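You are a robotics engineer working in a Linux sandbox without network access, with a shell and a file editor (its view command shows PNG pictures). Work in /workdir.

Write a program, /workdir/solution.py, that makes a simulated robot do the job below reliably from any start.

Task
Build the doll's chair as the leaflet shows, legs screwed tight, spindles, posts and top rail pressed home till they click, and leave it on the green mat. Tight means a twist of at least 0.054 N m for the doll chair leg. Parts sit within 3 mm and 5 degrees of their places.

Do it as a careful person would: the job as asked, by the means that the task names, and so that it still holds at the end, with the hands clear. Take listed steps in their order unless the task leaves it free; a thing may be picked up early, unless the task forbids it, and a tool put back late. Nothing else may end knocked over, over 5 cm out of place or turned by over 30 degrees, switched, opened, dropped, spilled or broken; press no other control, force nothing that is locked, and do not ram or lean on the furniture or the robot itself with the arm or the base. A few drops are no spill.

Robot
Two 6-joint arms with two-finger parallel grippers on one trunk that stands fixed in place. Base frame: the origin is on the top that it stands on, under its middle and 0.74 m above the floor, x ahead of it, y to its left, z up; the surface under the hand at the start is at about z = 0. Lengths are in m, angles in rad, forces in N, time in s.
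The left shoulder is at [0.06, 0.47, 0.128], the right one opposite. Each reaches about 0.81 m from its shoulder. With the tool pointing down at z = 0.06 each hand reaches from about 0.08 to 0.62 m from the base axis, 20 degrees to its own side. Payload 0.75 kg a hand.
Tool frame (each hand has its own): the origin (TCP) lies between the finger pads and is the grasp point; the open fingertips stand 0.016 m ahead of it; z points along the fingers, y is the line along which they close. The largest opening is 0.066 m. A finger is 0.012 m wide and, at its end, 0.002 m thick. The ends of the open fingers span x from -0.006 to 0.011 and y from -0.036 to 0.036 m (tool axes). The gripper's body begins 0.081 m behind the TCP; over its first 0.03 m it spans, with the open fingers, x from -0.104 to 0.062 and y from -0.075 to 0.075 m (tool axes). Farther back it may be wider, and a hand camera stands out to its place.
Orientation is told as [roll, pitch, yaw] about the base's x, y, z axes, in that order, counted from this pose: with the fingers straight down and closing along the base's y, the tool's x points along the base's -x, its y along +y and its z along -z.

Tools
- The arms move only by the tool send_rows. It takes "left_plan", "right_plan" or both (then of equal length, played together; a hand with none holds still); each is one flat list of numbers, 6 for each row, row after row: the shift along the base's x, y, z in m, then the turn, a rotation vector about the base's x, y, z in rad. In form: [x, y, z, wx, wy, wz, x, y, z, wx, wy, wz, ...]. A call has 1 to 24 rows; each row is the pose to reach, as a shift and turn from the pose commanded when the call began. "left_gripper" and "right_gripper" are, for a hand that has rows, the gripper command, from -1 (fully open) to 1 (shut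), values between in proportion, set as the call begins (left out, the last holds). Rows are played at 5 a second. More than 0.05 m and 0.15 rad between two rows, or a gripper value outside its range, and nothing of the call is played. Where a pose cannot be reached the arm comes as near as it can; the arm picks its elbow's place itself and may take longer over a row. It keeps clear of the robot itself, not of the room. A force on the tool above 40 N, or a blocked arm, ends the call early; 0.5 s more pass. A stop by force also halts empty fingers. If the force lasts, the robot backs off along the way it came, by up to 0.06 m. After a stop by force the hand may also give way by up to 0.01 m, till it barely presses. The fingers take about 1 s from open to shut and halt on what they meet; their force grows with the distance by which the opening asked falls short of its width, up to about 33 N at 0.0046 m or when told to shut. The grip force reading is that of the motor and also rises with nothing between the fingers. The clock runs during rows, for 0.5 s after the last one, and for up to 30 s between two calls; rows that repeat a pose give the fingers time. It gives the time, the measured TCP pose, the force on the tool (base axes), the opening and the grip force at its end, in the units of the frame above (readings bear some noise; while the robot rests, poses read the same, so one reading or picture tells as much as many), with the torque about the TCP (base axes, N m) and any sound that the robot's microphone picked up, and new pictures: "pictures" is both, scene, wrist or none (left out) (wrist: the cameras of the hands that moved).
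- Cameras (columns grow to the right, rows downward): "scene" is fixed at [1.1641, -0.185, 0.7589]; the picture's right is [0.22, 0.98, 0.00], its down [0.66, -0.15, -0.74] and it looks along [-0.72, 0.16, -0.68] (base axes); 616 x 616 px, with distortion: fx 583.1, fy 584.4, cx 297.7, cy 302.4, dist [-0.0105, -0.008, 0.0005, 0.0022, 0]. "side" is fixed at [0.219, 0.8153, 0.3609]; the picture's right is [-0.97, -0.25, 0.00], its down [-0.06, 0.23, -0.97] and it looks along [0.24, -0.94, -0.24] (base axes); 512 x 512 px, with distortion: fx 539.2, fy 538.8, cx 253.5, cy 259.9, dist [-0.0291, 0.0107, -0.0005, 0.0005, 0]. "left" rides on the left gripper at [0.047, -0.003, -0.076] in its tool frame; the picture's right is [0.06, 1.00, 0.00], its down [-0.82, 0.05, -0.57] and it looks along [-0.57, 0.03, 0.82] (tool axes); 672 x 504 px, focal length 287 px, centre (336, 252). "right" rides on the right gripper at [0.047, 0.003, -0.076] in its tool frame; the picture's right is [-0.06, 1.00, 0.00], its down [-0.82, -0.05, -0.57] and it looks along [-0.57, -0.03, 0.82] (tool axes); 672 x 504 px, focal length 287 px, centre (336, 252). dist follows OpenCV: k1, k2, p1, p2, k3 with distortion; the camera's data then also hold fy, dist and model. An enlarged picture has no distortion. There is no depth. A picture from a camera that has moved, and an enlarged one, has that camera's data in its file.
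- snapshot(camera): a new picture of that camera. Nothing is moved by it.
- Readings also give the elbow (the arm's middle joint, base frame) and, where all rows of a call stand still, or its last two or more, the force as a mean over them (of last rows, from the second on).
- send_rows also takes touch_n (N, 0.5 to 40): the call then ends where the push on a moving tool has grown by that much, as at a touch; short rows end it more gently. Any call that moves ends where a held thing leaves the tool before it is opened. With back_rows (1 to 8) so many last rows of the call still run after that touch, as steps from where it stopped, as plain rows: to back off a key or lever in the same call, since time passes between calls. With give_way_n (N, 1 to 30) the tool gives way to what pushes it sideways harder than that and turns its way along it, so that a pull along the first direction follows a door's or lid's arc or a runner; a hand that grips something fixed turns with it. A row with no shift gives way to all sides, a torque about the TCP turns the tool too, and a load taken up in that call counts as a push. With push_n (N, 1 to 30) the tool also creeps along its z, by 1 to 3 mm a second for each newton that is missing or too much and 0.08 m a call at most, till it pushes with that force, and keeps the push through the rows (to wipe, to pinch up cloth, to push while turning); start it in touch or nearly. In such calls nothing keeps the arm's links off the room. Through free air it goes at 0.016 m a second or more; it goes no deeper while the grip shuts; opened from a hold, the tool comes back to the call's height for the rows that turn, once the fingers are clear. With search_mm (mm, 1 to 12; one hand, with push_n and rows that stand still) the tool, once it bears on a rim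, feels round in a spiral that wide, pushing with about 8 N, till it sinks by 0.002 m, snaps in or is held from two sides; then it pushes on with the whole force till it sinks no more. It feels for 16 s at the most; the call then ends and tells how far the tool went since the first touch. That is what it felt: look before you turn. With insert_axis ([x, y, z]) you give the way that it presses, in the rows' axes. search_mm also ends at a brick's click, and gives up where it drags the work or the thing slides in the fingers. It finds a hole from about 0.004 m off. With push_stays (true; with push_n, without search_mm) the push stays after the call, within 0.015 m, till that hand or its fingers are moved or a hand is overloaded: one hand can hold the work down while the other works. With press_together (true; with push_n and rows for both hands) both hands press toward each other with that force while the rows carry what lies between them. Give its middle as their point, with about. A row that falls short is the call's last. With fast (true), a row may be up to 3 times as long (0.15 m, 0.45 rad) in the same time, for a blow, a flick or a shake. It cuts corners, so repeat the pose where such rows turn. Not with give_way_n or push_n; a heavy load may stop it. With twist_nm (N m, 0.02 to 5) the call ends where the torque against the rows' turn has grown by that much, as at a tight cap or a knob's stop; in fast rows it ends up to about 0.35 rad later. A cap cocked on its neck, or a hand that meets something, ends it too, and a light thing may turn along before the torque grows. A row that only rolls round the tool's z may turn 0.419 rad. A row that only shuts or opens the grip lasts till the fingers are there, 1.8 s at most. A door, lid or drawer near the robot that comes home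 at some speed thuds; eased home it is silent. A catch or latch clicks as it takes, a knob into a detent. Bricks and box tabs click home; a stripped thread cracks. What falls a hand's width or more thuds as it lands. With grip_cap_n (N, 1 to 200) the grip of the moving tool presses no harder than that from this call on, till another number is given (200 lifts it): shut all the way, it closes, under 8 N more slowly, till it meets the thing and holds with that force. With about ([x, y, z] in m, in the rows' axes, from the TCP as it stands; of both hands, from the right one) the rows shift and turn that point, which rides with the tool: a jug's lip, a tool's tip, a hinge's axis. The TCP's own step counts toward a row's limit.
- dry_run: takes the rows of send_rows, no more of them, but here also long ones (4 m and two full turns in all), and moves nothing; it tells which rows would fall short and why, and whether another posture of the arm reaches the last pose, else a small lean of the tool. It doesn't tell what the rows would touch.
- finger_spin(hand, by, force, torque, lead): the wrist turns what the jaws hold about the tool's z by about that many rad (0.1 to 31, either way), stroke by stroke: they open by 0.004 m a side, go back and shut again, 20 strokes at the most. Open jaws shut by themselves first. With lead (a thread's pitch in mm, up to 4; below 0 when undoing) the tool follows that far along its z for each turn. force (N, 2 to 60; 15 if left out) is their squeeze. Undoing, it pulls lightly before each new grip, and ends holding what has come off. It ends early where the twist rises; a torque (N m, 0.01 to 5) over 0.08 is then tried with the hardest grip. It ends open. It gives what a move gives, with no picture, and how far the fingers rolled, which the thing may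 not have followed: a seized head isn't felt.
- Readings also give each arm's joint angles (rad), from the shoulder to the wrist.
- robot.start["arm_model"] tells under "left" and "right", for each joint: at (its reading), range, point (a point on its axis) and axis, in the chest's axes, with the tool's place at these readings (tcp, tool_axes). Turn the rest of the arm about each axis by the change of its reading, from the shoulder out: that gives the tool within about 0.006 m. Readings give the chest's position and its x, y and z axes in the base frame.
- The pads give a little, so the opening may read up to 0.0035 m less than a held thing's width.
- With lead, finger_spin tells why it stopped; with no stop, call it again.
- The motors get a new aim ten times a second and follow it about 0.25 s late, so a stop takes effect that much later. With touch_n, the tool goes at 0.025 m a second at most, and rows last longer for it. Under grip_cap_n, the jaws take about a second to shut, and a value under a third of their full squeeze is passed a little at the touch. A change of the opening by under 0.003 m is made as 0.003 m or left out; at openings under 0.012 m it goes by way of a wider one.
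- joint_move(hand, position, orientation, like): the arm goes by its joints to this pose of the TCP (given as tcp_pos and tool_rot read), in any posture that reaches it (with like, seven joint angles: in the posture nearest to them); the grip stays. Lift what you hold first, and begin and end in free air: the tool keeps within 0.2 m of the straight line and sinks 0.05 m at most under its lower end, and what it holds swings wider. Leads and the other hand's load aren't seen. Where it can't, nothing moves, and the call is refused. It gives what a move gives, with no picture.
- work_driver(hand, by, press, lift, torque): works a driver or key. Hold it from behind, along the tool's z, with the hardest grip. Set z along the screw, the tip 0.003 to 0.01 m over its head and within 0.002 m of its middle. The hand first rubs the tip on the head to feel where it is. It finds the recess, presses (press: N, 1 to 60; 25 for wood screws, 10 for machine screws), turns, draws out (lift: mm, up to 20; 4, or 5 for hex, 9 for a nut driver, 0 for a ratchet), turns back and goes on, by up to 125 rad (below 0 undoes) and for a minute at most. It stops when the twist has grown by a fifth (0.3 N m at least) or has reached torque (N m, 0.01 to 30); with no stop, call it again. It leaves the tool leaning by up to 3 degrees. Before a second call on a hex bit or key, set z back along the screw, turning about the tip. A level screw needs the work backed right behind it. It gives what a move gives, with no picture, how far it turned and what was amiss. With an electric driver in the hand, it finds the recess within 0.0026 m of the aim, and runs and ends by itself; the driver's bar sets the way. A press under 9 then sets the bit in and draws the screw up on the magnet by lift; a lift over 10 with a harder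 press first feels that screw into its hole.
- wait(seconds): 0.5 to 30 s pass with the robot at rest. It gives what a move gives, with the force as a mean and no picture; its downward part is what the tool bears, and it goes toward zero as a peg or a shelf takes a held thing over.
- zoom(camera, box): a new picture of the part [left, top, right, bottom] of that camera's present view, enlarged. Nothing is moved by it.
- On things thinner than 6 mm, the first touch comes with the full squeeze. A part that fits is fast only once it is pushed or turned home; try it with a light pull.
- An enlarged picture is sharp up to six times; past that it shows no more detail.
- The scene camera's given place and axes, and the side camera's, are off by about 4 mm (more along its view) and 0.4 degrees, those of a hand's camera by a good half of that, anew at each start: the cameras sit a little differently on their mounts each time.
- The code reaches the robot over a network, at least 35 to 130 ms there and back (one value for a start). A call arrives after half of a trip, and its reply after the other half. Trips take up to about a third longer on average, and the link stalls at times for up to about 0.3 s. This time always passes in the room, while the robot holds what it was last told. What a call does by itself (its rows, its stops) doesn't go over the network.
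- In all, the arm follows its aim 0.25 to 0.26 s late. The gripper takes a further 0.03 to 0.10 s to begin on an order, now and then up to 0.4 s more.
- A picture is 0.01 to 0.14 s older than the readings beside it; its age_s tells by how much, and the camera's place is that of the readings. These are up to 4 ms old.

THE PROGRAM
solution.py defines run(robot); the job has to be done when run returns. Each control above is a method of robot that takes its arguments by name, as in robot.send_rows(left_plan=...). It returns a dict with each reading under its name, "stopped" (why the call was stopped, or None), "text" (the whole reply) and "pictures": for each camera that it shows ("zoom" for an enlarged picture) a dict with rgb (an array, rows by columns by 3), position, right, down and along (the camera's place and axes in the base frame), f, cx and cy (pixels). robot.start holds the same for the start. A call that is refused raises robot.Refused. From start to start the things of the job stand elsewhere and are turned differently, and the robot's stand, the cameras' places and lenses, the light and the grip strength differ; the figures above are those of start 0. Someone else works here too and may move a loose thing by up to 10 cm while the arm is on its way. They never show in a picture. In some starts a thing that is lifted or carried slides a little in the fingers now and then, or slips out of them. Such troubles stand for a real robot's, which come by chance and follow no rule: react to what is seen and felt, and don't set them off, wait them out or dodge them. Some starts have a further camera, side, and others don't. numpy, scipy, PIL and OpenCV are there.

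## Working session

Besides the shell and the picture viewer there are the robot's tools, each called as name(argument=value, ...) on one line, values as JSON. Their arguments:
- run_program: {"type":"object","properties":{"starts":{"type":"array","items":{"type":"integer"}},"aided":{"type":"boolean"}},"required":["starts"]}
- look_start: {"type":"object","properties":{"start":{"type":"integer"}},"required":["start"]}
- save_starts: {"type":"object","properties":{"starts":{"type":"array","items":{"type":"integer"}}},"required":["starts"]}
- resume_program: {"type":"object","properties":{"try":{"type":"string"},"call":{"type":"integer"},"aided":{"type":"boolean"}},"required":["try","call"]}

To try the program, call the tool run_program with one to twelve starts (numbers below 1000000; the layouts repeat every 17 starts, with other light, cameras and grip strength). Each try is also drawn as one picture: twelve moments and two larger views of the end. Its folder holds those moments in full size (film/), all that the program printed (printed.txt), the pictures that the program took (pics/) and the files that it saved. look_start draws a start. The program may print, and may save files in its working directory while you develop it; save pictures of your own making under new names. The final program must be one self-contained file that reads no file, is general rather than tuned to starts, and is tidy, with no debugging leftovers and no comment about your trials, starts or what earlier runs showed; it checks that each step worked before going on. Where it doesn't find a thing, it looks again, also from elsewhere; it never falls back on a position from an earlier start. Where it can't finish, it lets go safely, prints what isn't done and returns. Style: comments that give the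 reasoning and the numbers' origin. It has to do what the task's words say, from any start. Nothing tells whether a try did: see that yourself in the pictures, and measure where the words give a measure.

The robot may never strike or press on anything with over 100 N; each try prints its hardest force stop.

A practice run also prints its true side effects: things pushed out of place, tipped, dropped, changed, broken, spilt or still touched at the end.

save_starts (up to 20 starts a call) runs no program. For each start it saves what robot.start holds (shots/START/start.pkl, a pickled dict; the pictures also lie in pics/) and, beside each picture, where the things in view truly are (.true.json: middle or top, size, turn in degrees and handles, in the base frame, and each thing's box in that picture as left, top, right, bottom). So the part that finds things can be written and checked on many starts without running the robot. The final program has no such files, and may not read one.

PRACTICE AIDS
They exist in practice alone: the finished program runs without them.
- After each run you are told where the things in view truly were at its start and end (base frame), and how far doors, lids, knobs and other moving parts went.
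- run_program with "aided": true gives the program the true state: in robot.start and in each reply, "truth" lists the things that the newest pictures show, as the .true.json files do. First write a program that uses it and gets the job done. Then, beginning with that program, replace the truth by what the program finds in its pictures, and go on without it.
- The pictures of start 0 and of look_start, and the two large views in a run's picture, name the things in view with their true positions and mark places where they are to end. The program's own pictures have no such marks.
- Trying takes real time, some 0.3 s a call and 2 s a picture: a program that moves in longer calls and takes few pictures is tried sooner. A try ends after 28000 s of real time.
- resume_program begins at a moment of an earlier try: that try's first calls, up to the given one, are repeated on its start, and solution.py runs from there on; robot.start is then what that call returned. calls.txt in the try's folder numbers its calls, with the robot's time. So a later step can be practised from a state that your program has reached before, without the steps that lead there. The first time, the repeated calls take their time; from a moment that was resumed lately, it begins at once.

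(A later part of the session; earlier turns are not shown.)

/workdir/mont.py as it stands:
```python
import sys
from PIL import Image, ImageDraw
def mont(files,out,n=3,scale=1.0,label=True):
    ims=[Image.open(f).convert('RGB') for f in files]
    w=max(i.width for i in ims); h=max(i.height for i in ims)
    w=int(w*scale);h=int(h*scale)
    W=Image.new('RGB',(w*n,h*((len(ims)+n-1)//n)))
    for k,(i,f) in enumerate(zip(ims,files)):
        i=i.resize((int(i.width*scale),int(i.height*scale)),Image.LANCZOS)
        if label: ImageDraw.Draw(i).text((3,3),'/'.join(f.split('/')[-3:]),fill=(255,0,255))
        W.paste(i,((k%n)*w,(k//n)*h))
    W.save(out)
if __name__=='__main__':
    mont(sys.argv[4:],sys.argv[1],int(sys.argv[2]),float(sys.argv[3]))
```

```bash
cd /workdir; cat src/j_skills.py
```

```text
# ---------------------------------------------------------------- handling

BACK = pose([0, 0, -0.05])  # a grip is approached and left along the fingers
HOVER = 0.035
FLANK = np.array([0.0115, 0, 0.002])  # on the lower side of the shut fingers, which is level at a tilt of 1.3


def spin(angle):
    return pose(axes=rot(EZ * angle))


def rod_grip(height, tilt, depth=0.0):
    """Tool pose in a rod's frame; the rod passes at that height, depth ahead of the TCP."""
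    axes = tool_axes(0, tilt)
    return pose(EZ * height - axes[:, 2] * depth, axes)


def shallow_grips(kind, height, tilts):
    """Grips with the fingertips' lowest corner level with the side of a rod, to take it when it lies."""
    depths = [FINGERTIP - (0.9 * kind.girth - 0.007 * abs(np.cos(tilt))) / np.sin(tilt) for tilt in tilts]
    return [(rod_grip(height, tilt, depth) @ spin(roll), 0.62 - 0.2 * abs(tilt - 1.6))
            for tilt, depth in zip(tilts, depths) for roll in (0, np.pi)]


def rail_grip(angle, tilt, roll):
    """Tool pose in the rail's frame, leaning along it. The part of the fingers that lies on the rail has
    its middle at that angle of the arc."""
    return pose(on_arc(angle) + level(-angle) * 0.012 * tilt ** 3 + EZ * 0.013, tool_axes(-angle, tilt, roll))


def any_grips(part):
    """Grips, each with its merit, that only have to hold a piece for the other hand. The best leave its top
    free."""
    if isinstance(part, Rod):
        return [(grip, merit * (1 - 3 * height)) for height in (0.03, 0.062, 0.098)
                for grip, merit in shallow_grips(part, height, (0.8, 1.2, 1.57, 1.95, 2.35))]
    grips = []
    for angle, tilt, roll in itertools.product((-0.4, -0.2, 0, 0.2, 0.4), (-0.7, -0.35, 0, 0.35, 0.7), (0, np.pi)):
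        top = rail_grip(angle, tilt, roll)
        sides = [pose(on_arc(angle) - 0.009 * way, np.c_[np.cross(EZ, way), EZ, way]) @ spin(roll)
                 for way in (level(tilt - angle + np.pi / 2), level(tilt - angle - np.pi / 2))]
        merit = 0.5 + 0.3 * abs(angle) - 0.2 * abs(tilt)
        grips += [(part.reversal @ top, merit)] + [(grip, 0.6 * merit) for grip in [top] + sides]
    return grips


def rise(part, T, G, opening):
    """How far the table, under a part at T, keeps the hand above the tool pose G (below 0: the room left)."""
    body = part.balls(T)
    return np.min(body[:, 2] - body[:, 3]) - apply(G, finger_skin(opening))[:, 2].min()


def straddles(G, opening, obstacles):
    """Whether something, such as a tray's rim, stands up between the fingertips and would be pinched too."""
    line = apply(G, beads((0, -opening / 2, FINGERTIP), (0, opening / 2, FINGERTIP), 0, 11)[:, :3]) - EZ * 0.006
    room = np.min([distance(line) for distance in obstacles], axis=0)
    return room.min() < min(room[0] - 0.002, room[-1] - 0.002, 0.001)


class Hands(Finder):
    """Skills that need one arm to work and the other to watch or hold."""

    def best_spin(self, arm, part, T, grip, obstacles, play):
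        """Rating and tool pose of the best way to have a grip on a part at T, with that play of the fingers."""
        best, opening = (-9.0, None), part.across(grip) + play
        for angle in part.spins:
            G = T @ spin(angle) @ grip
            lift = max(rise(part, T, G, opening) + 0.006, 0)
            if lift < 0.024 and not (lift > 0 and straddles(G, opening, obstacles)):
                rating = arm.rate([G @ BACK, shifted(G, EZ * lift), shifted(G, EZ * HOVER)], obstacles, opening)
                best = best_of([best, (rating * (1 - lift / 0.03), G)])
        return best

    def plan_grip(self, arm, parts, goal, grips):
        """Rating, part and tool pose of the best way to take one of some like parts so that it can be put
        at the goal. Grips are tool poses in the part's frame, each with its merit."""
        best = (0.0, None, None)
        for grip, merit in sorted(grips, key=lambda g: -g[1]):
            if merit <= best[0]:
                break
            place, _ = self.best_spin(arm, parts[0], goal, grip, self.things(arm, parts[:1]), 0.004)
            for part in parts:
                if place * merit > best[0]:
                    pick, G = self.best_spin(arm, part, part.T, grip, self.things(arm, [part]), 0.02)
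                    best = best_of([best, (min(pick, place) * merit, part, G)])
        return best

    def approach(self, arm, T, opening, margin=0.02):
        """Bring the empty hand to a pose, with its fingers that far open."""
        self.put_aside(arm)
        self.travel(arm, arm.posture(T), margin, **arm.jaws(opening))

    def pick(self, arm, part, G, force):
        """Take a part in the tool pose G, after a last look from close by."""
        grip, tip = inv(part.T) @ G, 0.005 if isinstance(part.parent, Tray) else 0.03
        self.approach(arm, G @ BACK, part.across(grip) + 0.02, 0.03)
        pictures = [self.look(owner, part.corners(), 0.025) for owner in (arm, self.scene)]
        free = freedoms(part.T, np.diag([0.006, 0.006, 0.001 + 0.08 * tip]), np.diag([tip, tip, 0.05]))
        T, quality = self.fit([part], part.T, free, pictures)
        self.note("pick", part.name, mm(difference(T, part.T)), quality.round(2))
        self.keep("pick", pictures, [part], T)
        if quality.mean() < 0.42:
            part.lost = part.parent is None
            raise Trouble(f"the {part.name} is not where it was")
        moved, part.T, q = difference(T, part.T), T, arm.inverse(T @ grip, arm.q)
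        if (q is None or norm(moved[:3]) > 0.018 or norm(moved[3:]) > 0.2
                or arm.clearance(q, self.things(arm, [part]), PALM) < 0):
            raise Trouble(f"the {part.name} needs another grip")
        self.seize(arm, part, T @ grip, force)
        arm.glide(shifted(arm.T, EZ * HOVER), 0.006)

    def seize(self, arm, part, G, force):
        """Take a part in the tool pose G, or as near to it as the fingertips get with 12 N on the table."""
        lift = max(rise(part, part.T, G, arm.opening) + 0.004, 0) * (part.parent not in self.arms)
        arm.glide(shifted(G, EZ * lift), 0.008)
        arm.settle(shifted(G, EZ * lift), tolerance=0.001, tries=4)
        if lift > 0:
            give = arm.jacobian(arm.q, G[:3, 3])[2] @ arm.lean(G[:3, 3], EZ * 12)
            arm.glide(shifted(G, EZ * max(lift - 0.004 - give, -0.001)), 0.002, free=False)
        self.note("seize", mm(lift), mm(difference(arm.T, G)), arm.force)
        arm.take(part, force, lift > 0)
        self.note("seized", mm(difference(arm.T, G)), arm.opening)
        part.attach(arm)

    def plan_meeting(self, part, grips):
        """The posture in which a hand best holds a part out to the other, and that one's grip, out of some
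        with their merit."""
        giver, taker, best = part.parent, self.other(part.parent), (0.0, None, None)
        for _ in range(6000):
            grip, merit = grips[self.draw.integers(len(grips))]
            grip = spin(self.draw.choice(part.spins)) @ grip
            place = self.draw.uniform((0.25, -0.2, 0.18), (0.5, 0.2, 0.36))  # above the work, between the arms
            G = pose(place, tool_axes(heading(place - taker.shoulder) + self.draw.uniform(-1, 1),
                                      self.draw.uniform(0, 1.8), self.draw.uniform(-3, 3)))
            held = G @ inv(grip) @ inv(part.local)
            q = giver.posture(held) if merit > best[0] else None
            if q is not None and giver.clearance(q, self.things(giver), giver.hand_balls) > 0.02:
                around = self.things(taker, [part]) + [balls(giver.bare(q))]
                rating = min(taker.rate([G @ BACK, G], around, part.across(grip) + 0.02),
                             giver.rate([held, held @ BACK], self.things(giver), giver.opening))
                best = best_of([best, (merit * rating, q, grip)])
        self.note("meeting", giver.name, round(best[0], 2), best[2] is not None and mm(best[2][:3, 3]))
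        if best[1] is None:
            raise Trouble(f"no way to pass the {part.name} to the other hand")
        return best[1:]

    def hand_over(self, part, grips, force):
        giver, taker = part.parent, self.other(part.parent)
        self.put_aside(taker)
        self.park(taker)
        q, grip = self.plan_meeting(part, grips)
        self.travel(giver, q)
        giver.settle(giver.forward(q), tolerance=0.002, tries=2)
        giver.relax()
        self.approach(taker, part.T @ grip @ BACK, part.across(grip) + 0.02)
        self.check_held(giver, part, [self.look(owner, part.corners(), 0.02) for owner in (self.scene, *self.arms)])
        taker.glide(part.T @ grip @ BACK)
        self.seize(taker, part, part.T @ grip, force)
        giver.relax()
        self.release(giver, 0.02)
        self.park(giver)

    def carried_to(self, arm, part, T):
        """The tool pose that puts a held part at T with the least turn."""
        now = part.T
        turn = between(now[:3, 2], T[:3, 2]) if isinstance(part, Rod) else difference(T, now)[3:]
        return shifted(turned(arm.T, turn, now[:3, 3]), T[:3, 3] - now[:3, 3])

    def bring(self, arm, part, T):
        """The posture that holds a part just above a pose."""
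        rating, G = self.best_spin(arm, part, T, inv(part.local), self.things(arm), 0.004)
        if rating <= 0:
            raise Trouble(f"no room for the hand with the {part.name}")
        return arm.posture(shifted(G, EZ * HOVER))

    def offer(self, arm, part, mouth):
        """Hold a part over its place (mouth: its pose in the seat's frame as it first touches) and
        measure both with the scene camera and the other hand's."""
        T = self.seat.T @ mouth
        q = self.bring(arm, part, T)
        points = np.vstack([T[:3, 3], part.balls(shifted(T, EZ * HOVER))[:, :3]])
        across = arm.forward(q)[:2, 1]  # along this line the pads fix it
        self.watch(self.other(arm), {part: points}, q, 2 * np.outer(across, across))
        self.travel(arm, q)
        arm.settle(arm.forward(q), tolerance=0.002, tries=2)
        self.inspect(arm, part)

    def lay(self, arm, part, T):
        """Put a held part down."""
        self.travel(arm, self.bring(arm, part, T), 0.02)
        self.place_held(arm, part, [self.look(owner, part.corners()) for owner in (self.scene, arm)])
        G = self.carried_to(arm, part, T)
        G = shifted(G, EZ * max(rise(part, T, G, arm.opening), 0))
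        arm.glide(shifted(G, EZ * 0.008))
        arm.settle(shifted(G, EZ * 0.005), tolerance=0.002, tries=2)
        arm.glide(shifted(G, -EZ * 0.002), 0.002, free=False)
        part.parent, part.local = None, T
        self.release(arm, 0.02)
        self.park(arm)
        self.locate([part])

    def put_aside(self, arm):
        """Lay down what a hand holds, if anything, on the first of its sides that the grip allows."""
        part, best = self.load(arm), (0.0, None)
        if part is None:
            return
        for rest in part.rests:
            for T in itertools.islice(self.free_places(arm, part, rest), 200):
                rating, _ = self.best_spin(arm, part, T, inv(part.local), self.things(arm), 0.02)
                best = best_of([best, (rating, T)])
                if best[0] > 0.7:
                    break
            if best[1] is not None:
                return self.lay(arm, part, best[1])
        raise Trouble(f"no place to lay the {part.name} down")

    def inspect(self, arm, part):
        both = np.vstack([part.corners(), self.seat.corners()])
        pictures = [self.look(owner, both) for owner in (self.scene, self.other(arm))]
        if not self.place_work(pictures):
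            raise Trouble("the seat is not where it was")
        self.check_held(arm, part, pictures + [self.look(arm, part.corners())])

    def check_held(self, arm, part, pictures):
        found = any(self.place_held(arm, part, pictures, spread) for spread in (1, 4))
        self.keep("inspect", pictures, [part] + self.work)
        if not found:
            raise Trouble(f"the {part.name} is not in the fingers")

    def enter(self, arm, rod, mouth, depth):
        """Lower a held rod until its tip has sunk that far into its hole."""
        for _ in range(3):
            T = self.seat.T @ mouth
            G, tip = self.carried_to(arm, rod, T), rod.local[:3, 3]
            arm.glide(shifted(G, EZ * 0.008))
            arm.settle(shifted(G, EZ * 0.008), tip, 0.001, 3)
            arm.settle(shifted(G, EZ * 0.003), tip)
            self.note("above", mm(rod.T[:3, 3] - T[:3, 3]))
            arm.glide(shifted(G, -EZ * (depth + 0.003)), 0.002, free=False)
            lowest = rod.T[2, 3]
            if T[2, 3] - lowest < depth - 0.001:
                self.push(arm, shifted(G, -EZ * depth), rod.T[:3, 3], 9, 0.0)
            sunk = T[2, 3] - min(lowest, rod.T[2, 3])
            self.note("enter", mm(sunk), mm(rod.T[:3, 3] - T[:3, 3]))
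            if sunk > depth - 0.002:
                self.inspect(arm, rod)
                off = apply(inv(self.seat.T @ mouth), rod.T[:3, 3])
                self.note("entered", mm(off))
                if norm(off[:2] / rod.doubt) < 1 and off[2] < 0.0024 - depth:
                    return
            down = arm.T
            arm.glide(shifted(G, EZ * 0.02))
            if self.comes_along(mouth[:3, 3]):  # then it has caught after all
                arm.glide(down, 0.003, free=False)
                return self.inspect(arm, rod)
            self.inspect(arm, rod)
        raise Trouble(f"the {rod.name} does not go into its hole")

    def comes_along(self, point):
        """Whether a point of the seat's frame is seen well above its place."""
        T, pictures = self.seat.T, self.look_at_work()
        free = floating(T, 0.005, 0.06)
        fits = [self.fit(self.work, shifted(T, EZ * up), free, pictures) for up in (0, 0.012, 0.024)]
        seen, quality = max(fits, key=lambda fit: fit[1].mean())
        self.note("along", mm(apply(seen, point) - apply(T, point)), quality.round(2))
        return apply(seen, point)[2] > apply(T, point)[2] + 0.01 and quality.mean() > 0.42

    def release(self, arm, play, back=BACK):
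        """Open the fingers by some play and draw them off."""
        arm.grip(arm.opening + play)
        arm.glide(arm.T @ back, 0.007)

    def plan_hold(self, arm, spots, busy):
        """Rating, spot and tool pose of the best way to press on the seat with the fingertips, at one of
        some spots with their merit, keeping clear of the balls busy."""
        obstacles, best = self.things(arm, [self.seat]) + [balls(busy)], (0.0, None, None)
        for spot, merit in sorted(spots, key=lambda s: -s[1]):
            for aside in (0, 0.3, -0.3, 0.6, -0.6, 0.9, -0.9):
                for tilt, roll in itertools.product((0.4, 0.6, 0.8, 1.0), (0, np.pi)):
                    worth = merit * (1 - 0.1 * abs(aside))
                    axes = tool_axes(heading(spot - arm.shoulder) + aside, tilt, roll)
                    G = pose(spot - axes @ [-0.006 if roll else 0.008, 0, FINGERTIP], axes)  # the tip's lowest corner
                    if worth > best[0]:
                        rating = arm.rate([shifted(G, EZ * 0.03), G], obstacles, 0.014)
                        best = best_of([best, (worth * rating, spot, G)])
        return best

    def hold_down(self, arm, spots, busy, force):
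        _, spot, G = self.plan_hold(arm, spots, busy)
        if G is None:
            raise Trouble("no room to hold the seat")
        self.note("hold", round(_, 2), mm(spot))
        self.approach(arm, shifted(G, EZ * 0.03), 0.014)
        arm.glide(shifted(G, EZ * 0.008))
        arm.settle(shifted(G, EZ * 0.004), tolerance=0.002, tries=3)
        arm.glide(G, 0.002, free=False)
        arm.command([arm.aim + share * arm.lean(spot, -EZ * force) for share in (0.3, 0.6, 1)])
        self.note("held down", mm(difference(arm.T, G)[:3]))
        if arm.T[2, 3] < G[2, 3] - 0.005:
            raise Trouble("the fingertips missed the seat")

    def let_up(self, arm):
        arm.glide(shifted(arm.T, EZ * 0.03), 0.008)

    def push(self, arm, G, point, most, beyond=0.012):
        """Push down on a point with a force that grows up to the most, till something clicks or till the
        hand is that far below G. The hand is kept from drifting aside."""
        q, trim, clicks = arm.inverse(G, arm.q), np.zeros(6), self.clicks
        rest = q - arm.lag(q, arm.way)
        for force in np.arange(3, most + 1, 3):
            arm.command([rest + trim + arm.lean(point, -EZ * force)])
            miss = difference(G, arm.T)
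            self.note("push", force, mm(miss), arm.force)
            # At a reading of 40 N the robot would stop by itself and lose its aim.
            if self.clicks > clicks or miss[2] > beyond or norm(arm.force) > 33:
                break
            trim += 0.6 * np.linalg.solve(arm.jacobian(arm.q, arm.T[:3, 3]), miss * [1, 1, 0, 1, 1, 1])
        arm.command([rest + share * (arm.aim - rest) for share in (0.66, 0.33, 0)])
        arm.relax()

    def press_top(self, arm, part, top):
        """Press on a point of a part with the flank of the shut fingers; a grip slides on it at 22 N. Tells
        whether it clicked."""
        obstacles, options = self.things(arm, [part]), []
        for tilt, angle in itertools.product((1.2, 1.3), ROUND):
            axes = tool_axes(heading(arm.T[:3, 2]) + angle, tilt)
            G = pose(top - axes @ FLANK, axes)
            rating = min(arm.rate([shifted(G, EZ * 0.02), G], obstacles, 0.0), 0.5) * (1 - 0.2 * abs(wrap(angle)))
            options.append((rating, G))
        rating, G = best_of(options)
        if rating <= 0:
            raise Trouble(f"no room to press the {part.name}")
        self.approach(arm, shifted(G, EZ * 0.015), 0, 0.01)
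        arm.settle(shifted(G, EZ * 0.004), FLANK, 0.001, 4)
        arm.glide(G, 0.002, free=False)
        clicks = self.clicks
        self.push(arm, G, top, 48)
        self.note("pressed", round(rating, 2), self.clicks - clicks, self.true(part))
        arm.glide(shifted(G, EZ * 0.02))
        return self.clicks > clicks

    def loose(self, kind, arm):
        """Parts of a kind that are not fitted yet, the nearest to the arm first."""
        found = [part for part in self.parts if isinstance(part, kind) and part.parent is not self.seat]
        return sorted(found, key=lambda part: norm(part.T[:3, 3] - arm.shoulder))

    def free_places(self, arm, part, rest):
        """Random poses in which a part can rest that way on a tray or on the table, among the other things
        and in the scene camera's sight."""
        trays = [tray for tray in self.parts if isinstance(tray, Tray)]
        known = np.vstack([thing.corners() for thing in trays + [self.mat, self.leaflet]])
        hull, things = cv2.convexHull(np.float32(known[:, :2])), self.things(arm, [part])
        work, view = np.vstack([fitted.balls() for fitted in self.work]), self.scene.lens
        for _ in range(6000):
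            T = pose(arm.shoulder * [1, 1, 0] + self.draw.uniform(0.3, 0.6) * level(self.draw.uniform(-1.5, 1.5)))
            T = shifted(T @ spin(self.draw.uniform(0, 2 * np.pi)) @ rest, EZ * self.floor(T[:3, 3]))
            points = part.balls(T)[:, :3] + ring(0.01, 0.005, 5)[:, None]  # raised, and with room to spare
            if (all(cv2.pointPolygonTest(hull, point[:2].tolist(), False) > 0 for point in points[0, [0, -1]])
                    and min(thing.obstacle()(points).min() for thing in (self.mat, self.leaflet)) > 0.04
                    and min((distance(points) - part.beads[:, 3]).min() for distance in things) > 0.003
                    and view.shows(points[0], work).all()):
                yield T

    def usable(self, arm, part, goal, grips):
        """Those of some grips with which the arm can put a part at the goal."""
        obstacles = self.things(arm, [part])
        return [grip for grip in grips if self.best_spin(arm, part, goal, grip[0], obstacles, 0.004)[0] > 0.1]

    def restage(self, arm, part, goal, grips, force):
        """Lay a part down anew, so that it can be taken in a grip that suits its goal. Tells whether it did."""
        now, best, ahead = part.T, (0.2, None, None), self.usable(arm, part, goal, grips)
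        for count, T in enumerate(itertools.islice(self.free_places(arm, part, part.rest), 300)):
            part.T = T
            second = self.plan_grip(arm, [part], goal, ahead)[0]
            part.T = now
            if second > best[0]:
                first, _, G = self.plan_grip(arm, [part], T, grips)
                best = best_of([best, (min(first, second), T, G)])
            if best[0] > 0.7 - count / 400:
                break
        self.note("restage", round(best[0], 2), best[1] is not None and mm(flat_place(best[1])))
        if best[1] is not None:
            self.pick(arm, part, best[2], force)
            self.lay(arm, part, best[1])
        return best[1] is not None

    def take_up(self, arm, kind, goal, grips, force):
        """Pick up a part of a kind: in a grip that suits its goal if there is one, else with either hand in any."""
        for tray in {part.parent for part in self.loose(kind, arm)} - {None}:
            self.check_tray(tray)
        parts = self.loose(kind, arm)
        rating, part, G = self.plan_grip(arm, parts, goal, grips)
        awkward = rating < 0.15 and kind is Rail and parts[0].T[2, 2] > 0.9
        if awkward and self.restage(arm, parts[0], goal, grips, force):
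            rating, part, G = self.plan_grip(arm, parts, goal, grips)
        best = (rating, arm, part, G)
        for hand, part in itertools.product(self.arms, parts if rating < 0.1 else ()):
            for grip, merit in any_grips(part):
                rating, G = self.best_spin(hand, part, part.T, grip, self.things(hand, [part]), 0.02)
                best = best_of([best, (rating * merit, hand, part, G)])
        rating, hand, part, G = best
        self.note("fetch", kind.name, hand.name, round(rating, 2))
        if rating <= 0:
            raise Trouble(f"no grip on the {kind.name}")
        if hand is not arm:
            self.park(arm)
        self.pick(hand, part, G, force)
        return part

    def fetch(self, arm, kind, goal, grips, force):
        """Get a part of a kind into the arm's fingers, in a grip with which it can be put at the goal."""
        held = [part for part in self.loose(kind, arm) if part.parent in self.arms]
        part = held[0] if held else self.take_up(arm, kind, goal, grips, force)
        for _ in range(5):
            if part.parent is arm and self.suits(arm, part, goal, grips):
                return part
            choice = [(grip, 0.4 * merit) for grip, merit in any_grips(part)]
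            if part.parent is not arm:
                choice += 5 * self.usable(arm, part, goal, grips)  # so that these few are drawn often enough
            self.hand_over(part, choice, force)
        raise Trouble(f"no good grip on the {kind.name}")

    def suits(self, arm, part, goal, grips):
        """Whether a part is held much as in one of some grips, and so that it can be put at the goal."""
        grip = inv(part.local)
        alike = any(abs(grip[2, 3] - good[2, 3]) < 0.018 and abs(grip[2, 2] - good[2, 2]) < 0.3 for good, _ in grips)
        return alike and self.best_spin(arm, part, goal, grip, self.things(arm), 0.004)[0] > 0
```

```bash
cd /workdir; sed -n 205,497p src/k_job.py
```

```text
UPRIGHT_GRIPS += shallow_grips(Spindle, 0.1, (1.3, 1.45, 1.6))
TIP_GRIPS = [rod_grip(0.111, tilt, 0.011) for tilt in (0.8, 1.0, 1.2, 1.4)]
UPRIGHTS = [(Spindle, hole) for hole in HOLES[1:6]] + [(Post, hole) for hole in HOLES[[0, 6]]]  # in the leaflet's order
FRONT_SPOTS = np.array([(x, y, 0.011) for x in (-0.04, 0, 0.04) for y in (-0.04, -0.02)])
STARTED = 0.005                                          # an upright stands in its hole this far above home
RAIL_HOME = pose(HOLES[3] + EZ * (0.106 + Rail.height / 2))


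class BackFitter(LegFitter):
    """Presses the spindles, the posts and the top rail home."""

    def steady(self, arm, busy):
        """Hold the seat's front down: the holes lie behind the rear legs, so a push on them tips the chair."""
        spots = [(apply(self.seat.T, spot), 1 - 4 * norm(spot[:2] - [0, -0.04])) for spot in FRONT_SPOTS]
        self.hold_down(arm, spots, busy, 8)

    def fit_upright(self, kind, hole):
        arm, mouth, started = self.left, pose(hole), pose(hole + EZ * (STARTED - kind.shank))
        rod = self.fetch(arm, kind, self.seat.T @ started, UPRIGHT_GRIPS, 200)
        self.offer(arm, rod, mouth)
        self.enter(arm, rod, mouth, 0.0)
        self.steady(self.right, arm.balls())
        clicks = self.clicks
        self.start_upright(rod, started)
        self.release(arm, 0.005, inv(arm.T) @ shifted(arm.T, EZ * 0.045))
        clicked = self.clicks > clicks or self.press_top(arm, rod, rod.ends[1])
        self.let_up(self.right)
        self.judge(rod, clicked)

    def start_upright(self, rod, started):
        """Push a held upright in far enough to stand. Beside its hole it would fall when let go, so the
        cameras check its height. In doubt it counts as in: pulling it out would tip the chair."""
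        arm, clicks = self.left, self.clicks
        G = self.carried_to(arm, rod, self.seat.T @ started)
        rod.parent, rod.local, rod.home = self.seat, started, shifted(started, -EZ * STARTED)
        for force in (12, 18):
            self.push(arm, G, G[:3, 3], force)
            if self.clicks > clicks:
                return
            pictures = [self.look(owner, rod.corners(), 0.02) for owner in (self.scene, *self.arms)]
            T, quality = self.fit([rod], rod.T, floating(rod.T, 0.003, 0.03), pictures)
            self.note("started", mm(T[:3, 3] - rod.T[:3, 3]), quality.round(2))
            self.keep("started", pictures, [rod], T)
            if T[2, 3] < rod.T[2, 3] + 0.0025 or np.sum(quality > 0.35) < 2:
                return
        rod.parent, rod.local = arm, inv(arm.T) @ T
        raise Trouble(f"the {rod.name} stands beside its hole")

    def press_again(self, part):
        self.inspect_back([part])
        if isinstance(part, Rail):
            self.park(self.left)
            return self.press_rail(part)
        self.steady(self.right, self.left.balls())
        clicked = self.press_top(self.left, part, part.ends[1])
        self.let_up(self.right)
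        self.judge(part, clicked)

    def judge(self, part, clicked):
        """A click between two calls goes unheard. Then a part that has borne the full push must be seen
        at its home height."""
        if clicked:
            part.local = part.home
        else:
            self.inspect_back([part])
            if part.local[2, 3] > part.home[2, 3] + 0.0012:
                raise Trouble(f"the {part.name} does not click home")
        part.fast = True

    def inspect_back(self, parts):
        """Measure how high some parts of the back stand and how they lean."""
        self.park(self.right)
        targets = {part: part.balls()[:, :3] for part in parts}
        self.watch(self.right, targets, self.left.q, self.watch(self.left, targets, self.right.q))
        corners = np.vstack([part.corners() for part in parts + [self.seat]])
        pictures = [self.look(owner, corners) for owner in (self.scene, *self.arms)]
        self.keep("back", pictures, self.work)
        self.park(self.right)
        if not self.place_work(pictures):
            raise Trouble("the chair is not where it was")
        for part in parts:
            foot = apply(part.T, EZ * 0.005) if isinstance(part, Rod) else apply(self.seat.T, HOLES[3])
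            free = freedoms(part.T, [EZ * 0.002], [EX * 0.025, EY * 0.025], foot)
            T, quality = self.fit([part], part.T, free, pictures)
            self.note("back", part.name, mm(difference(inv(self.seat.T) @ T, part.home)[2]), mm(0.12 * (inv(self.seat.T) @ T)[:2, 2]), quality.round(2))
            if quality.max() < 0.35:
                part.attach(None)
                part.lost, part.fast = True, False
                raise Trouble(f"the {part.name} is not in its place")
            part.T = T
            part.fast &= part.local[2, 3] < part.home[2, 3] + 0.003

    def straighten(self, rod):
        """Take an upright by its top with the very fingertips, and set it plumb."""
        arm, obstacles = self.left, self.things(self.left, [rod])
        rating, G = best_of(self.best_spin(arm, rod, rod.T, grip, obstacles, 0.006) for grip in TIP_GRIPS)
        self.note("straighten", round(rating, 2))
        if rating < -0.3:  # a brush of a neighbour only makes that lean
            raise Trouble(f"no room to straighten the {rod.name}")
        self.approach(arm, G @ BACK, rod.width + 0.006)
        arm.glide(G @ pose(-EZ * 0.015))
        arm.settle(G @ pose(-EZ * 0.012), tolerance=0.001, tries=4)
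        arm.glide(G, 0.003)
        arm.take(rod, 15)
        across = arm.T[:3, 1] * (arm.T[:3, 1] @ (arm.T[:3, 3] - G[:3, 3]))  # shutting has centred it in the fingers
        G = turned(shifted(arm.T, -across), between(rod.T[:3, 2], EZ), apply(rod.T, EZ * 0.005))
        arm.glide(G, 0.002, free=False)
        arm.settle(G, tolerance=0.0005, tries=5)
        arm.relax()
        rod.local = rod.home
        self.release(arm, 0.006)

    def true_up(self):
        """Pressing leaves uprights leaning by up to 5 mm, and the rail's holes catch a tenon from 2 mm
        off. Tells whether all are still home."""
        rods = [part for part in self.work if isinstance(part, (Spindle, Post))]
        for limit in (0.0014, 0.0016, 0.0018):
            self.inspect_back(rods)
            leaning = [rod for rod in rods if rod.length * norm(rod.local[:2, 2]) > limit]
            if not leaning or not all(rod.fast for rod in rods):
                break
            for rod in leaning:
                self.straighten(rod)
        return all(rod.fast for rod in rods)

    def fit_rail(self):
        arm, mouth = self.right, shifted(RAIL_HOME, EZ * 0.009)
        if not self.true_up():
            return
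        self.park(self.left)
        rail = self.fetch(arm, Rail, self.seat.T @ RAIL_HOME, RAIL_GRIPS, 200)
        self.offer(arm, rail, mouth)
        self.enter(arm, rail, mouth, 0.005)  # it drops freely to within 3 mm of home
        rail.parent, rail.local, rail.home = self.seat, shifted(RAIL_HOME, EZ * 0.002), RAIL_HOME
        arm.relax()
        self.release(arm, 0.016)
        self.note(self.true(rail))
        self.press_rail(rail)

    def press_rail(self, rail):
        self.judge(rail, self.press_top(self.right, rail, apply(rail.T, EZ * Rail.height / 2)))


# ---------------------------------------------------------------- the whole job

class Job(BackFitter):
    ready = done = False
    tangled = unsure = False  # after a trouble: the hands may touch something, things may have moved

    def prepare(self):
        for arm in self.arms:
            arm.swing(arm.q - [0, 0.04, 0, 0, 0, 0])
            self.travel(arm, np.r_[arm.q[0], PARKED[1:]])  # up first, as nothing is known yet of what stands about
            self.park(arm)
        self.find_kit()
        self.calibrate_arms()
        self.take_stock()
        self.ready, self.unsure = True, False

    def well_placed(self):
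        """Whether the chair has all its feet on the mat and its back to the left arm."""
        feet = apply(inv(self.mat.T) @ self.seat.T, INSERTS)[:, :2]
        off = difference(self.seat.T, self.standing()[0][0])
        return np.all(np.abs(feet) < Mat.half - 0.004) and norm(off[:3]) < 0.03 and norm(off[3:]) < 0.4

    def shift_chair(self):
        self.locate([self.mat])
        self.move_work(self.arms, self.edge_grips(), self.standing())

    def finish(self):
        for arm in self.arms:
            self.park(arm)
        self.locate([self.mat])
        if not self.place_work(self.look_at_work()):
            raise Trouble("the chair does not look as it should")
        self.done = self.well_placed()

    def free_hands(self):
        """Draw the hands off whatever they touch. They keep a load that they still hold."""
        for arm in sorted(self.arms, key=lambda arm: arm.squeeze < 5):
            load = self.load(arm)
            if load is not None and not arm.holds():
                load.attach(None)
                load.lost, arm.bias, load = True, arm.unloaded, None
            if load is None and arm.opening > 0.004:
                arm.grip(min(arm.opening + (0.005 if arm.opening < 0.013 else 0.02), 0.066))
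            for way in (EZ,) if load or arm.opening < 0.004 else (-arm.T[:3, 2], EZ):
                T = shifted(arm.T, way * 0.04)
                if arm.straight(arm.T, T, arm.q):
                    arm.glide(T, 0.006, free=False)
                    break
            arm.swing(arm.q - arm.lag(arm.q, arm.way))  # after a stop, the commanded pose is not known
        self.tangled = False

    def look_round(self):
        for arm in self.arms:
            self.park(arm)
        self.locate(self.work)
        self.take_stock()
        self.unsure = False

    def put_work_down(self):
        arm = self.seat.parent
        self.park(self.other(arm))
        goals = [(upturned_seat(*self.mat.T[:2, 3], yaw), 0.5) for yaw in ROUND]
        goals += [] if self.loose(Leg, arm) else self.standing()
        held = Seat if arm.grasp > 0.019 else Leg
        move = self.hangs() and self.plan_move([arm], [(inv(self.seat.local), held, 1)], goals)
        if not move:
            return self.let_go(arm)
        self.carry_work(move)
        self.set_down(move)

    def next_step(self):
        """What is due now, in words and as a call, going by what is known of the work."""
        started = next((part for part in self.work[1:] if not part.fast), None)
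        if self.tangled:
            return "freeing the hands", self.free_hands
        if not self.ready:
            return "finding the parts", self.prepare
        if self.seat.parent is not None:
            return "putting the work down", self.put_work_down
        if self.unsure:
            return "looking how things stand", self.look_round
        if isinstance(started, Leg):
            return "screwing a leg tight", lambda: self.screw(started)
        if self.loose(Leg, self.right):
            return "fitting a leg", self.fit_leg
        if self.seat.T[2, 2] < -0.9:
            return "standing the stool up", self.stand_up
        if not self.well_placed():
            return "standing the chair on the mat", self.shift_chair
        if started is not None:
            return f"pressing the {started.name} home", lambda: self.press_again(started)
        for kind, hole in UPRIGHTS:
            if self.vacant(hole):
                return f"fitting a {kind.name}", lambda: self.fit_upright(kind, hole)
        if self.loose(Rail, self.right):
            return "fitting the top rail", self.fit_rail
        return "taking the last look", self.finish

    def attempt(self, what, step):
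        self.note("==", what)
        try:
            step()
        except Exception as trouble:  # whatever it is, the hands must not be left as they are
            print(f"While {what}: {trouble}")
            self.mishap(trouble)
            self.tangled = self.unsure = True
            return False
        self.checkpoint(what)
        return True

    def let_go(self, arm):
        """The last resort: lower a hand's load to the table where it is, as far as the arm reaches, and open."""
        gap = min(part.corners()[:, 2].min() for part in self.parts if part.rides_with(arm))
        lower = [shifted(arm.T, -EZ * drop) for drop in np.linspace(gap - 0.01, 0, 12)]
        arm.glide(next(T for T in lower if arm.straight(arm.T, T, arm.q)), 0.003, free=False)
        load = self.load(arm)
        load.attach(None)
        load.lost, arm.bias = True, arm.unloaded
        self.release(arm, 0.02)

    def give_up(self):
        self.attempt("freeing the hands", self.free_hands)
        for arm in self.arms:
            if self.seat.parent is arm:
                self.attempt("putting the work down", self.put_work_down)
            else:
                self.attempt("laying a part down", lambda: self.put_aside(arm))
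            if self.load(arm) is not None:
                self.attempt("letting go", lambda: self.let_go(arm))
            self.attempt("clearing the hands", lambda: self.park(arm))
        wanted = collections.Counter(leg=4, spindle=5, post=2, rail=1)
        wanted.subtract(part.name for part in self.work[1:] if part.fast)
        left = [f"{name}s to fit: {count}" for name, count in wanted.items() if count]
        print("Not done:", "; ".join(left + ["the finished chair was not seen standing on the mat"]))

    def build(self):
        failures = collections.Counter()
        for _ in range(150):  # 20 steps do the job when nothing goes wrong
            what, step = self.next_step()
            stage = what, len(self.work)
            failures[stage] += not self.attempt(what, step)
            if self.done:
                return print("The chair is built and stands on the mat.")
            if failures[stage] > 5:
                break
        self.give_up()


def run(robot):
    Job(robot).build()
```

```bash
cd /workdir; rm -f view/a.png; P=runs/047_start102/pics; ls $P | grep png | sort -n | awk -F_ '$1>=1085 && $1<=1195' | tr '\n' ' '; python3 mont.py view/a.png 3 0.8 $(for n in 1179 1180 1181 1193 1194 1195; do echo $P/${n}_zoom.png; done); sed -n 1085,1152p runs/047_start102/calls.txt | cut -c1-120 | paste - - - -
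```

```text
1091_zoom.png 1092_zoom.png 1093_zoom.png 1100_zoom.png 1101_zoom.png 1102_zoom.png 1113_zoom.png 1114_zoom.png 1115_zoom.png 1133_zoom.png 1137_zoom.png 1138_zoom.png 1149_zoom.png 1150_zoom.png 1151_zoom.png 1164_zoom.png 1165_zoom.png 1166_zoom.png 1168_zoom.png 1169_zoom.png 1170_zoom.png 1171_zoom.png 1172_zoom.png 1179_zoom.png 1180_zoom.png 1181_zoom.png 1193_zoom.png 1194_zoom.png 1195_zoom.png 1085 1573.8 s zoom	1086 1573.8 s zoom	1087 1574.1 s zoom	1088 1576.6 s send_rows
1089 1577.7 s send_rows	1090 1579.0 s send_rows	1091 1580.3 s send_rows	1092 1581.5 s send_rows
1093 1582.7 s send_rows	1094 1583.8 s send_rows	1095 1585.0 s send_rows	1096 1586.2 s send_rows
1097 1587.0 s send_rows	1098 1588.1 s send_rows	1099 1588.9 s send_rows	1100 1588.9 s zoom
1101 1589.0 s zoom	1102 1589.2 s zoom	1103 1591.3 s send_rows	1104 1591.3 s zoom
1105 1591.4 s zoom	1106 1591.7 s zoom	1107 1591.8 s zoom	1108 1592.0 s zoom
1109 1593.6 s send_rows	1110 1594.8 s send_rows	1111 1595.9 s send_rows	1112 1597.1 s send_rows
1113 1598.3 s send_rows	1114 1599.6 s send_rows	1115 1599.7 s zoom	1116 1599.7 s zoom
1117 1600.0 s zoom	1118 1605.6 s send_rows	1119 1606.6 s send_rows	1120 1608.3 s send_rows
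1121 1609.5 s send_rows	1122 1610.8 s send_rows	1123 1611.5 s send_rows	1124 1612.3 s send_rows
1125 1613.0 s send_rows	1126 1613.8 s send_rows	1127 1614.9 s send_rows	1128 1615.7 s send_rows
1129 1615.7 s zoom	1130 1615.8 s zoom	1131 1615.9 s zoom	1132 1617.5 s send_rows
1133 1619.9 s send_rows	1134 1621.5 s send_rows	1135 1622.7 s send_rows	1136 1623.8 s send_rows
1137 1624.7 s send_rows	1138 1625.4 s send_rows	1139 1626.2 s send_rows	1140 1627.3 s send_rows
1141 1628.2 s send_rows	1142 1630.3 s send_rows	1143 1632.1 s send_rows	1144 1635.8 s send_rows
1145 1640.4 s send_rows	1146 1644.5 s send_rows	1147 1644.6 s zoom	1148 1644.6 s zoom
1149 1644.7 s zoom	1150 1648.7 s send_rows	1151 1651.0 s send_rows	1152 1651.8 s joint_move
```

View /workdir/view/a.png

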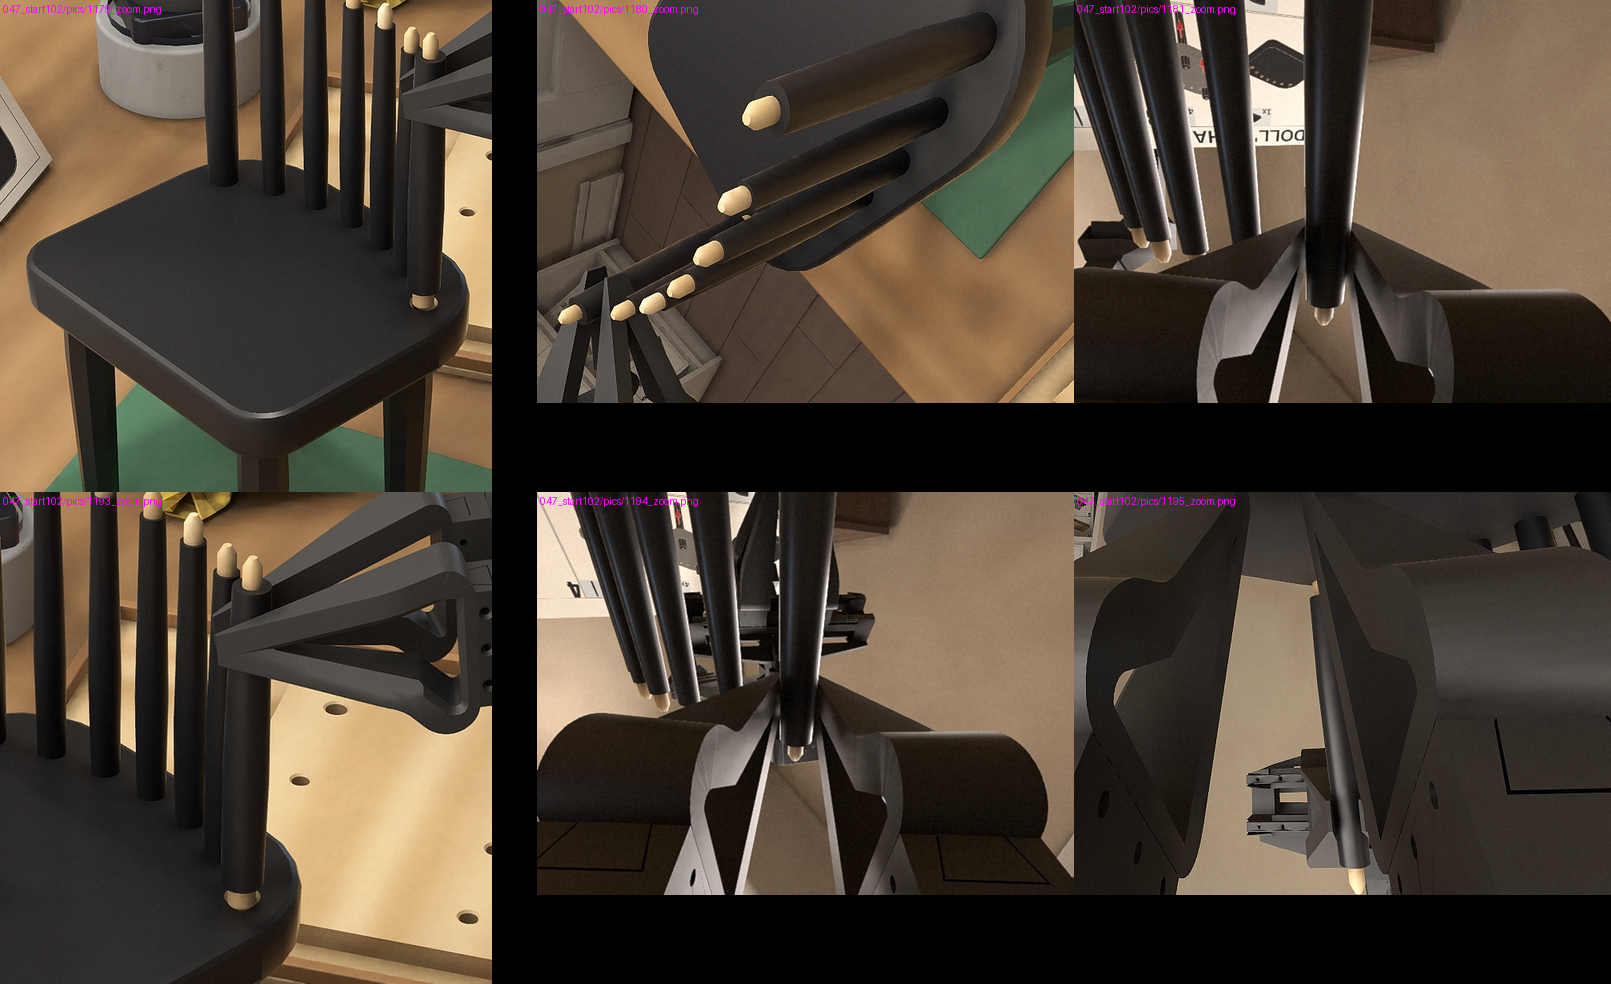

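```bash
cd /workdir; for d in runs/046_start* runs/045_start8[345] ; do echo $d; grep -h "started" $d/notes.txt | cut -c1-100; done | head -130
```

```text
runs/046_start86
[707 1096s] started [-0.2, -0.2, -0.9] [0.84 0.73 0.38]
[757 1171s] started [-0.5, -0.0, -0.4] [0.75 0.55 0.36]
[814 1250s] started [-0.4, -0.1, -0.2] [0.78 0.56]
[875 1329s] started [-0.8, 0.1, -0.6] [0.78 0.55]
[937 1415s] started [-0.0, -0.3, 0.6] [0.7  0.68]
[995 1497s] started [0.0, 0.1, -1.0] [0.85 0.54 0.6 ]
[1050 1583s] started [-0.4, 0.3, -1.0] [0.64 0.62 0.74]
runs/046_start88
[757 1192s] started [-0.3, -0.5, -0.8] [0.69 0.63 0.35]
[813 1266s] started [-0.4, 1.8, -1.3] [0.78 0.65 0.3 ]
[874 1351s] started [-0.7, 1.4, -0.7] [0.51 0.7  0.28]
[933 1433s] started [-1.7, 1.1, -1.4] [0.54 0.74]
[1001 1526s] started [-1.0, -2.4, -0.1] [0.74]
[1060 1604s] started [-0.2, -0.5, 1.3] [0.62 0.65 0.49]
[1122 1701s] started [-1.0, -1.8, 0.4] [0.57 0.63 0.59]
runs/046_start90
[809 1225s] started [0.2, -0.1, -0.2] [0.7  0.73 0.31]
[867 1298s] started [0.3, -0.0, -0.7] [0.7  0.53 0.24]
[924 1368s] started [0.1, -0.4, -0.5] [0.72 0.58]
[989 1453s] started [0.6, -0.4, 0.5] [0.74 0.56]
[1053 1531s] started [-1.0, -0.2, -0.4] [0.68 0.79]
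[1118 1622s] started [-0.1, 0.0, -0.5] [0.79 0.53 0.39]
[1182 1711s] started [-0.2, -0.2, -0.3] [0.67 0.45 0.7 ]
runs/046_start91
[752 1153s] started [-0.5, -0.4, -0.0] [0.81 0.66 0.62]
[810 1238s] started [-0.3, -0.4, 0.4] [0.81 0.62 0.42]
[872 1321s] started [0.4, -0.3, 0.2] [0.78 0.51]
[931 1399s] started [-0.6, -0.6, -0.3] [0.78 0.78]
[988 1482s] started [0.1, -0.2, 0.1] [0.77 0.82]
[1046 1564s] started [-0.0, 0.2, -0.8] [0.88 0.6  0.56]
[1101 1657s] started [-0.5, -0.3, -0.3] [0.66 0.41 0.78]
runs/046_start92
[740 1136s] started [-0.2, -0.4, -0.8] [0.77 0.73 0.56]
[799 1210s] started [-0.3, -0.1, -0.6] [0.73 0.56 0.19]
[862 1301s] started [-0.0, -0.4, -0.4] [0.71 0.57]
[917 1383s] started [-0.6, -0.8, -0.2] [0.76 0.78]
[986 1472s] started [-0.5, -0.4, -0.0] [0.79 0.76]
[1049 1562s] started [-0.6, 0.2, -0.1] [0.93 0.58 0.57]
[1105 1648s] started [-0.3, 0.2, 0.6] [0.67 0.42 0.77]
runs/046_start93
[741 1131s] started [0.3, -0.3, 0.3] [0.73 0.78]
[803 1215s] started [-0.5, -0.6, 0.3] [0.71 0.53 0.43]
[858 1282s] started [-0.4, -0.5, -0.0] [0.79 0.6  0.45]
[920 1371s] started [-0.1, -0.3, 0.3] [0.76 0.66]
[991 1468s] started [0.1, -0.3, 0.2] [0.75 0.85]
[1047 1549s] started [-0.5, -0.1, -0.5] [0.9  0.64 0.59]
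[1103 1638s] started [-0.8, -0.8, -0.4] [0.72 0.59 0.65]
runs/046_start94
[736 1105s] started [0.1, 0.1, -0.4] [0.71 0.61 0.52]
[805 1198s] started [-0.4, 0.1, 0.0] [0.74 0.48 0.33]
[866 1283s] started [-0.9, -0.4, -1.3] [0.79 0.47 0.02]
[921 1360s] started [-0.5, -0.5, -0.3] [0.78 0.57]
[984 1450s] started [-1.4, 0.1, -0.5] [0.74 0.68]
[1050 1543s] started [-0.5, 0.4, -0.5] [0.85 0.4  0.6 ]
[1108 1632s] started [-0.3, -0.5, 0.3] [0.74 0.5  0.63]
runs/046_start95
[747 1168s] started [-0.8, -1.1, -0.7] [0.91 0.78 0.47]
[804 1253s] started [-0.6, -0.4, 0.0] [0.8  0.57 0.1 ]
[879 1358s] started [-2.3, -0.7, -1.1] [0.81 0.46 0.09]
[937 1446s] started [-0.7, -0.6, -0.6] [0.81 0.76]
[997 1529s] started [-1.1, -0.5, 0.1] [0.75 0.74]
[1063 1623s] started [-0.6, -0.2, 1.9] [0.78 0.55 0.78]
[1130 1726s] started [-0.8, -0.1, -3.1] [0.67 0.75 0.48]
runs/046_start96
[798 1173s] started [-0.6, -0.6, -0.2] [0.84 0.78 0.49]
[861 1255s] started [-0.0, 0.0, 0.9] [0.79 0.55 0.39]
[920 1330s] started [-3.2, 0.4, -2.5] [0.74 0.55]
[975 1400s] started [-0.3, -0.7, 0.1] [0.73 0.66]
[1041 1484s] started [-1.0, -0.3, -0.5] [0.71 0.79]
[1107 1572s] started [-0.0, 0.1, -0.1] [0.85 0.61 0.52]
[1172 1661s] started [-0.3, -0.3, 0.2] [0.64 0.56 0.69]
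runs/046_start97
[728 1126s] started [-0.4, -0.0, -0.4] [0.71 0.7 ]
[789 1211s] started [-0.4, -0.0, -2.7] [0.77 0.49 0.41]
[848 1298s] started [-0.6, -0.6, -0.2] [0.78 0.48 0.38]
[908 1376s] started [-0.5, -0.4, -0.1] [0.79 0.61]
[973 1471s] started [-1.5, 0.2, -0.2] [0.73 0.78]
[1041 1580s] started [-0.0, 0.5, -0.8] [0.89 0.62 0.51]
[1106 1671s] started [-0.4, 0.1, 0.3] [0.72 0.52 0.59]
runs/046_start98
[799 1169s] started [0.3, -0.2, 0.2] [0.93 0.79 0.35]
[863 1259s] started [0.5, -0.5, 0.5] [0.78 0.81 0.68]
[928 1347s] started [0.2, -0.1, 0.5] [0.84 0.81 0.85]
[987 1428s] started [-0.0, -0.1, -0.1] [0.65 0.78]
[1054 1518s] started [-0.0, -0.3, 0.6] [0.8  0.78]
[1116 1612s] started [0.1, -0.2, -0.6] [0.81 0.63 0.56]
[1188 1715s] started [-0.1, 0.2, 1.5] [0.79 0.72 0.59]
runs/045_start83
[775 1190s] started [-0.2, 0.1, -0.1] [0.85 0.71 0.28]
[846 1286s] started [-0.6, 0.1, 0.0] [0.74 0.65 0.64]
[907 1369s] started [-0.9, -0.7, -0.9] [0.78 0.62]
[966 1447s] started [-0.6, -0.6, -0.3] [0.67 0.64]
[1025 1534s] started [-0.3, -0.4, -0.3] [0.7  0.62]
[1122 1684s] started [0.4, 0.0, -1.3] [0.82 0.68 0.56]
[1192 1780s] started [-0.8, -0.1, -0.1] [0.74 0.55 0.52]
runs/045_start84
[778 1138s] started [-0.1, -0.2, 0.7] [0.91 0.63 0.4 ]
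[835 1211s] started [-0.4, -0.6, 0.4] [0.95 0.56 0.1 ]
[921 1314s] started [-0.8, -0.2, 0.9] [0.71 0.79]
[1050 1505s] started [-0.5, -0.0, -0.7] [0.72 0.78]
[1110 1591s] started [-0.2, -0.5, 0.3] [0.78 0.59]
[1175 1675s] started [0.8, 0.3, 0.3] [0.84 0.67 0.55]
[1246 1786s] started [-0.3, 0.2, 0.2] [0.75 0.46 0.62]
runs/045_start85
[1059 1676s] started [-0.8, -0.3, -0.3] [0.81 0.62 0.75]
[1117 1756s] started [-0.8, -0.5, -0.8] [0.82 0.6  0.25]
[1207 1875s] started [-1.2, -0.4, -0.2] [0.81 0.56 0.25]
[1264 1956s] started [-0.6, -0.5, -0.3] [0.75 0.67]
[1331 2050s] started [-1.6, -0.7, -1.4] [0.79 0.77]
[1389 2130s] started [1.3, 0.1, -0.3] [0.89 0.77 0.42]
[1455 2220s] started [0.1, -0.1, -0.1] [0.69 0.46 0.67]
```

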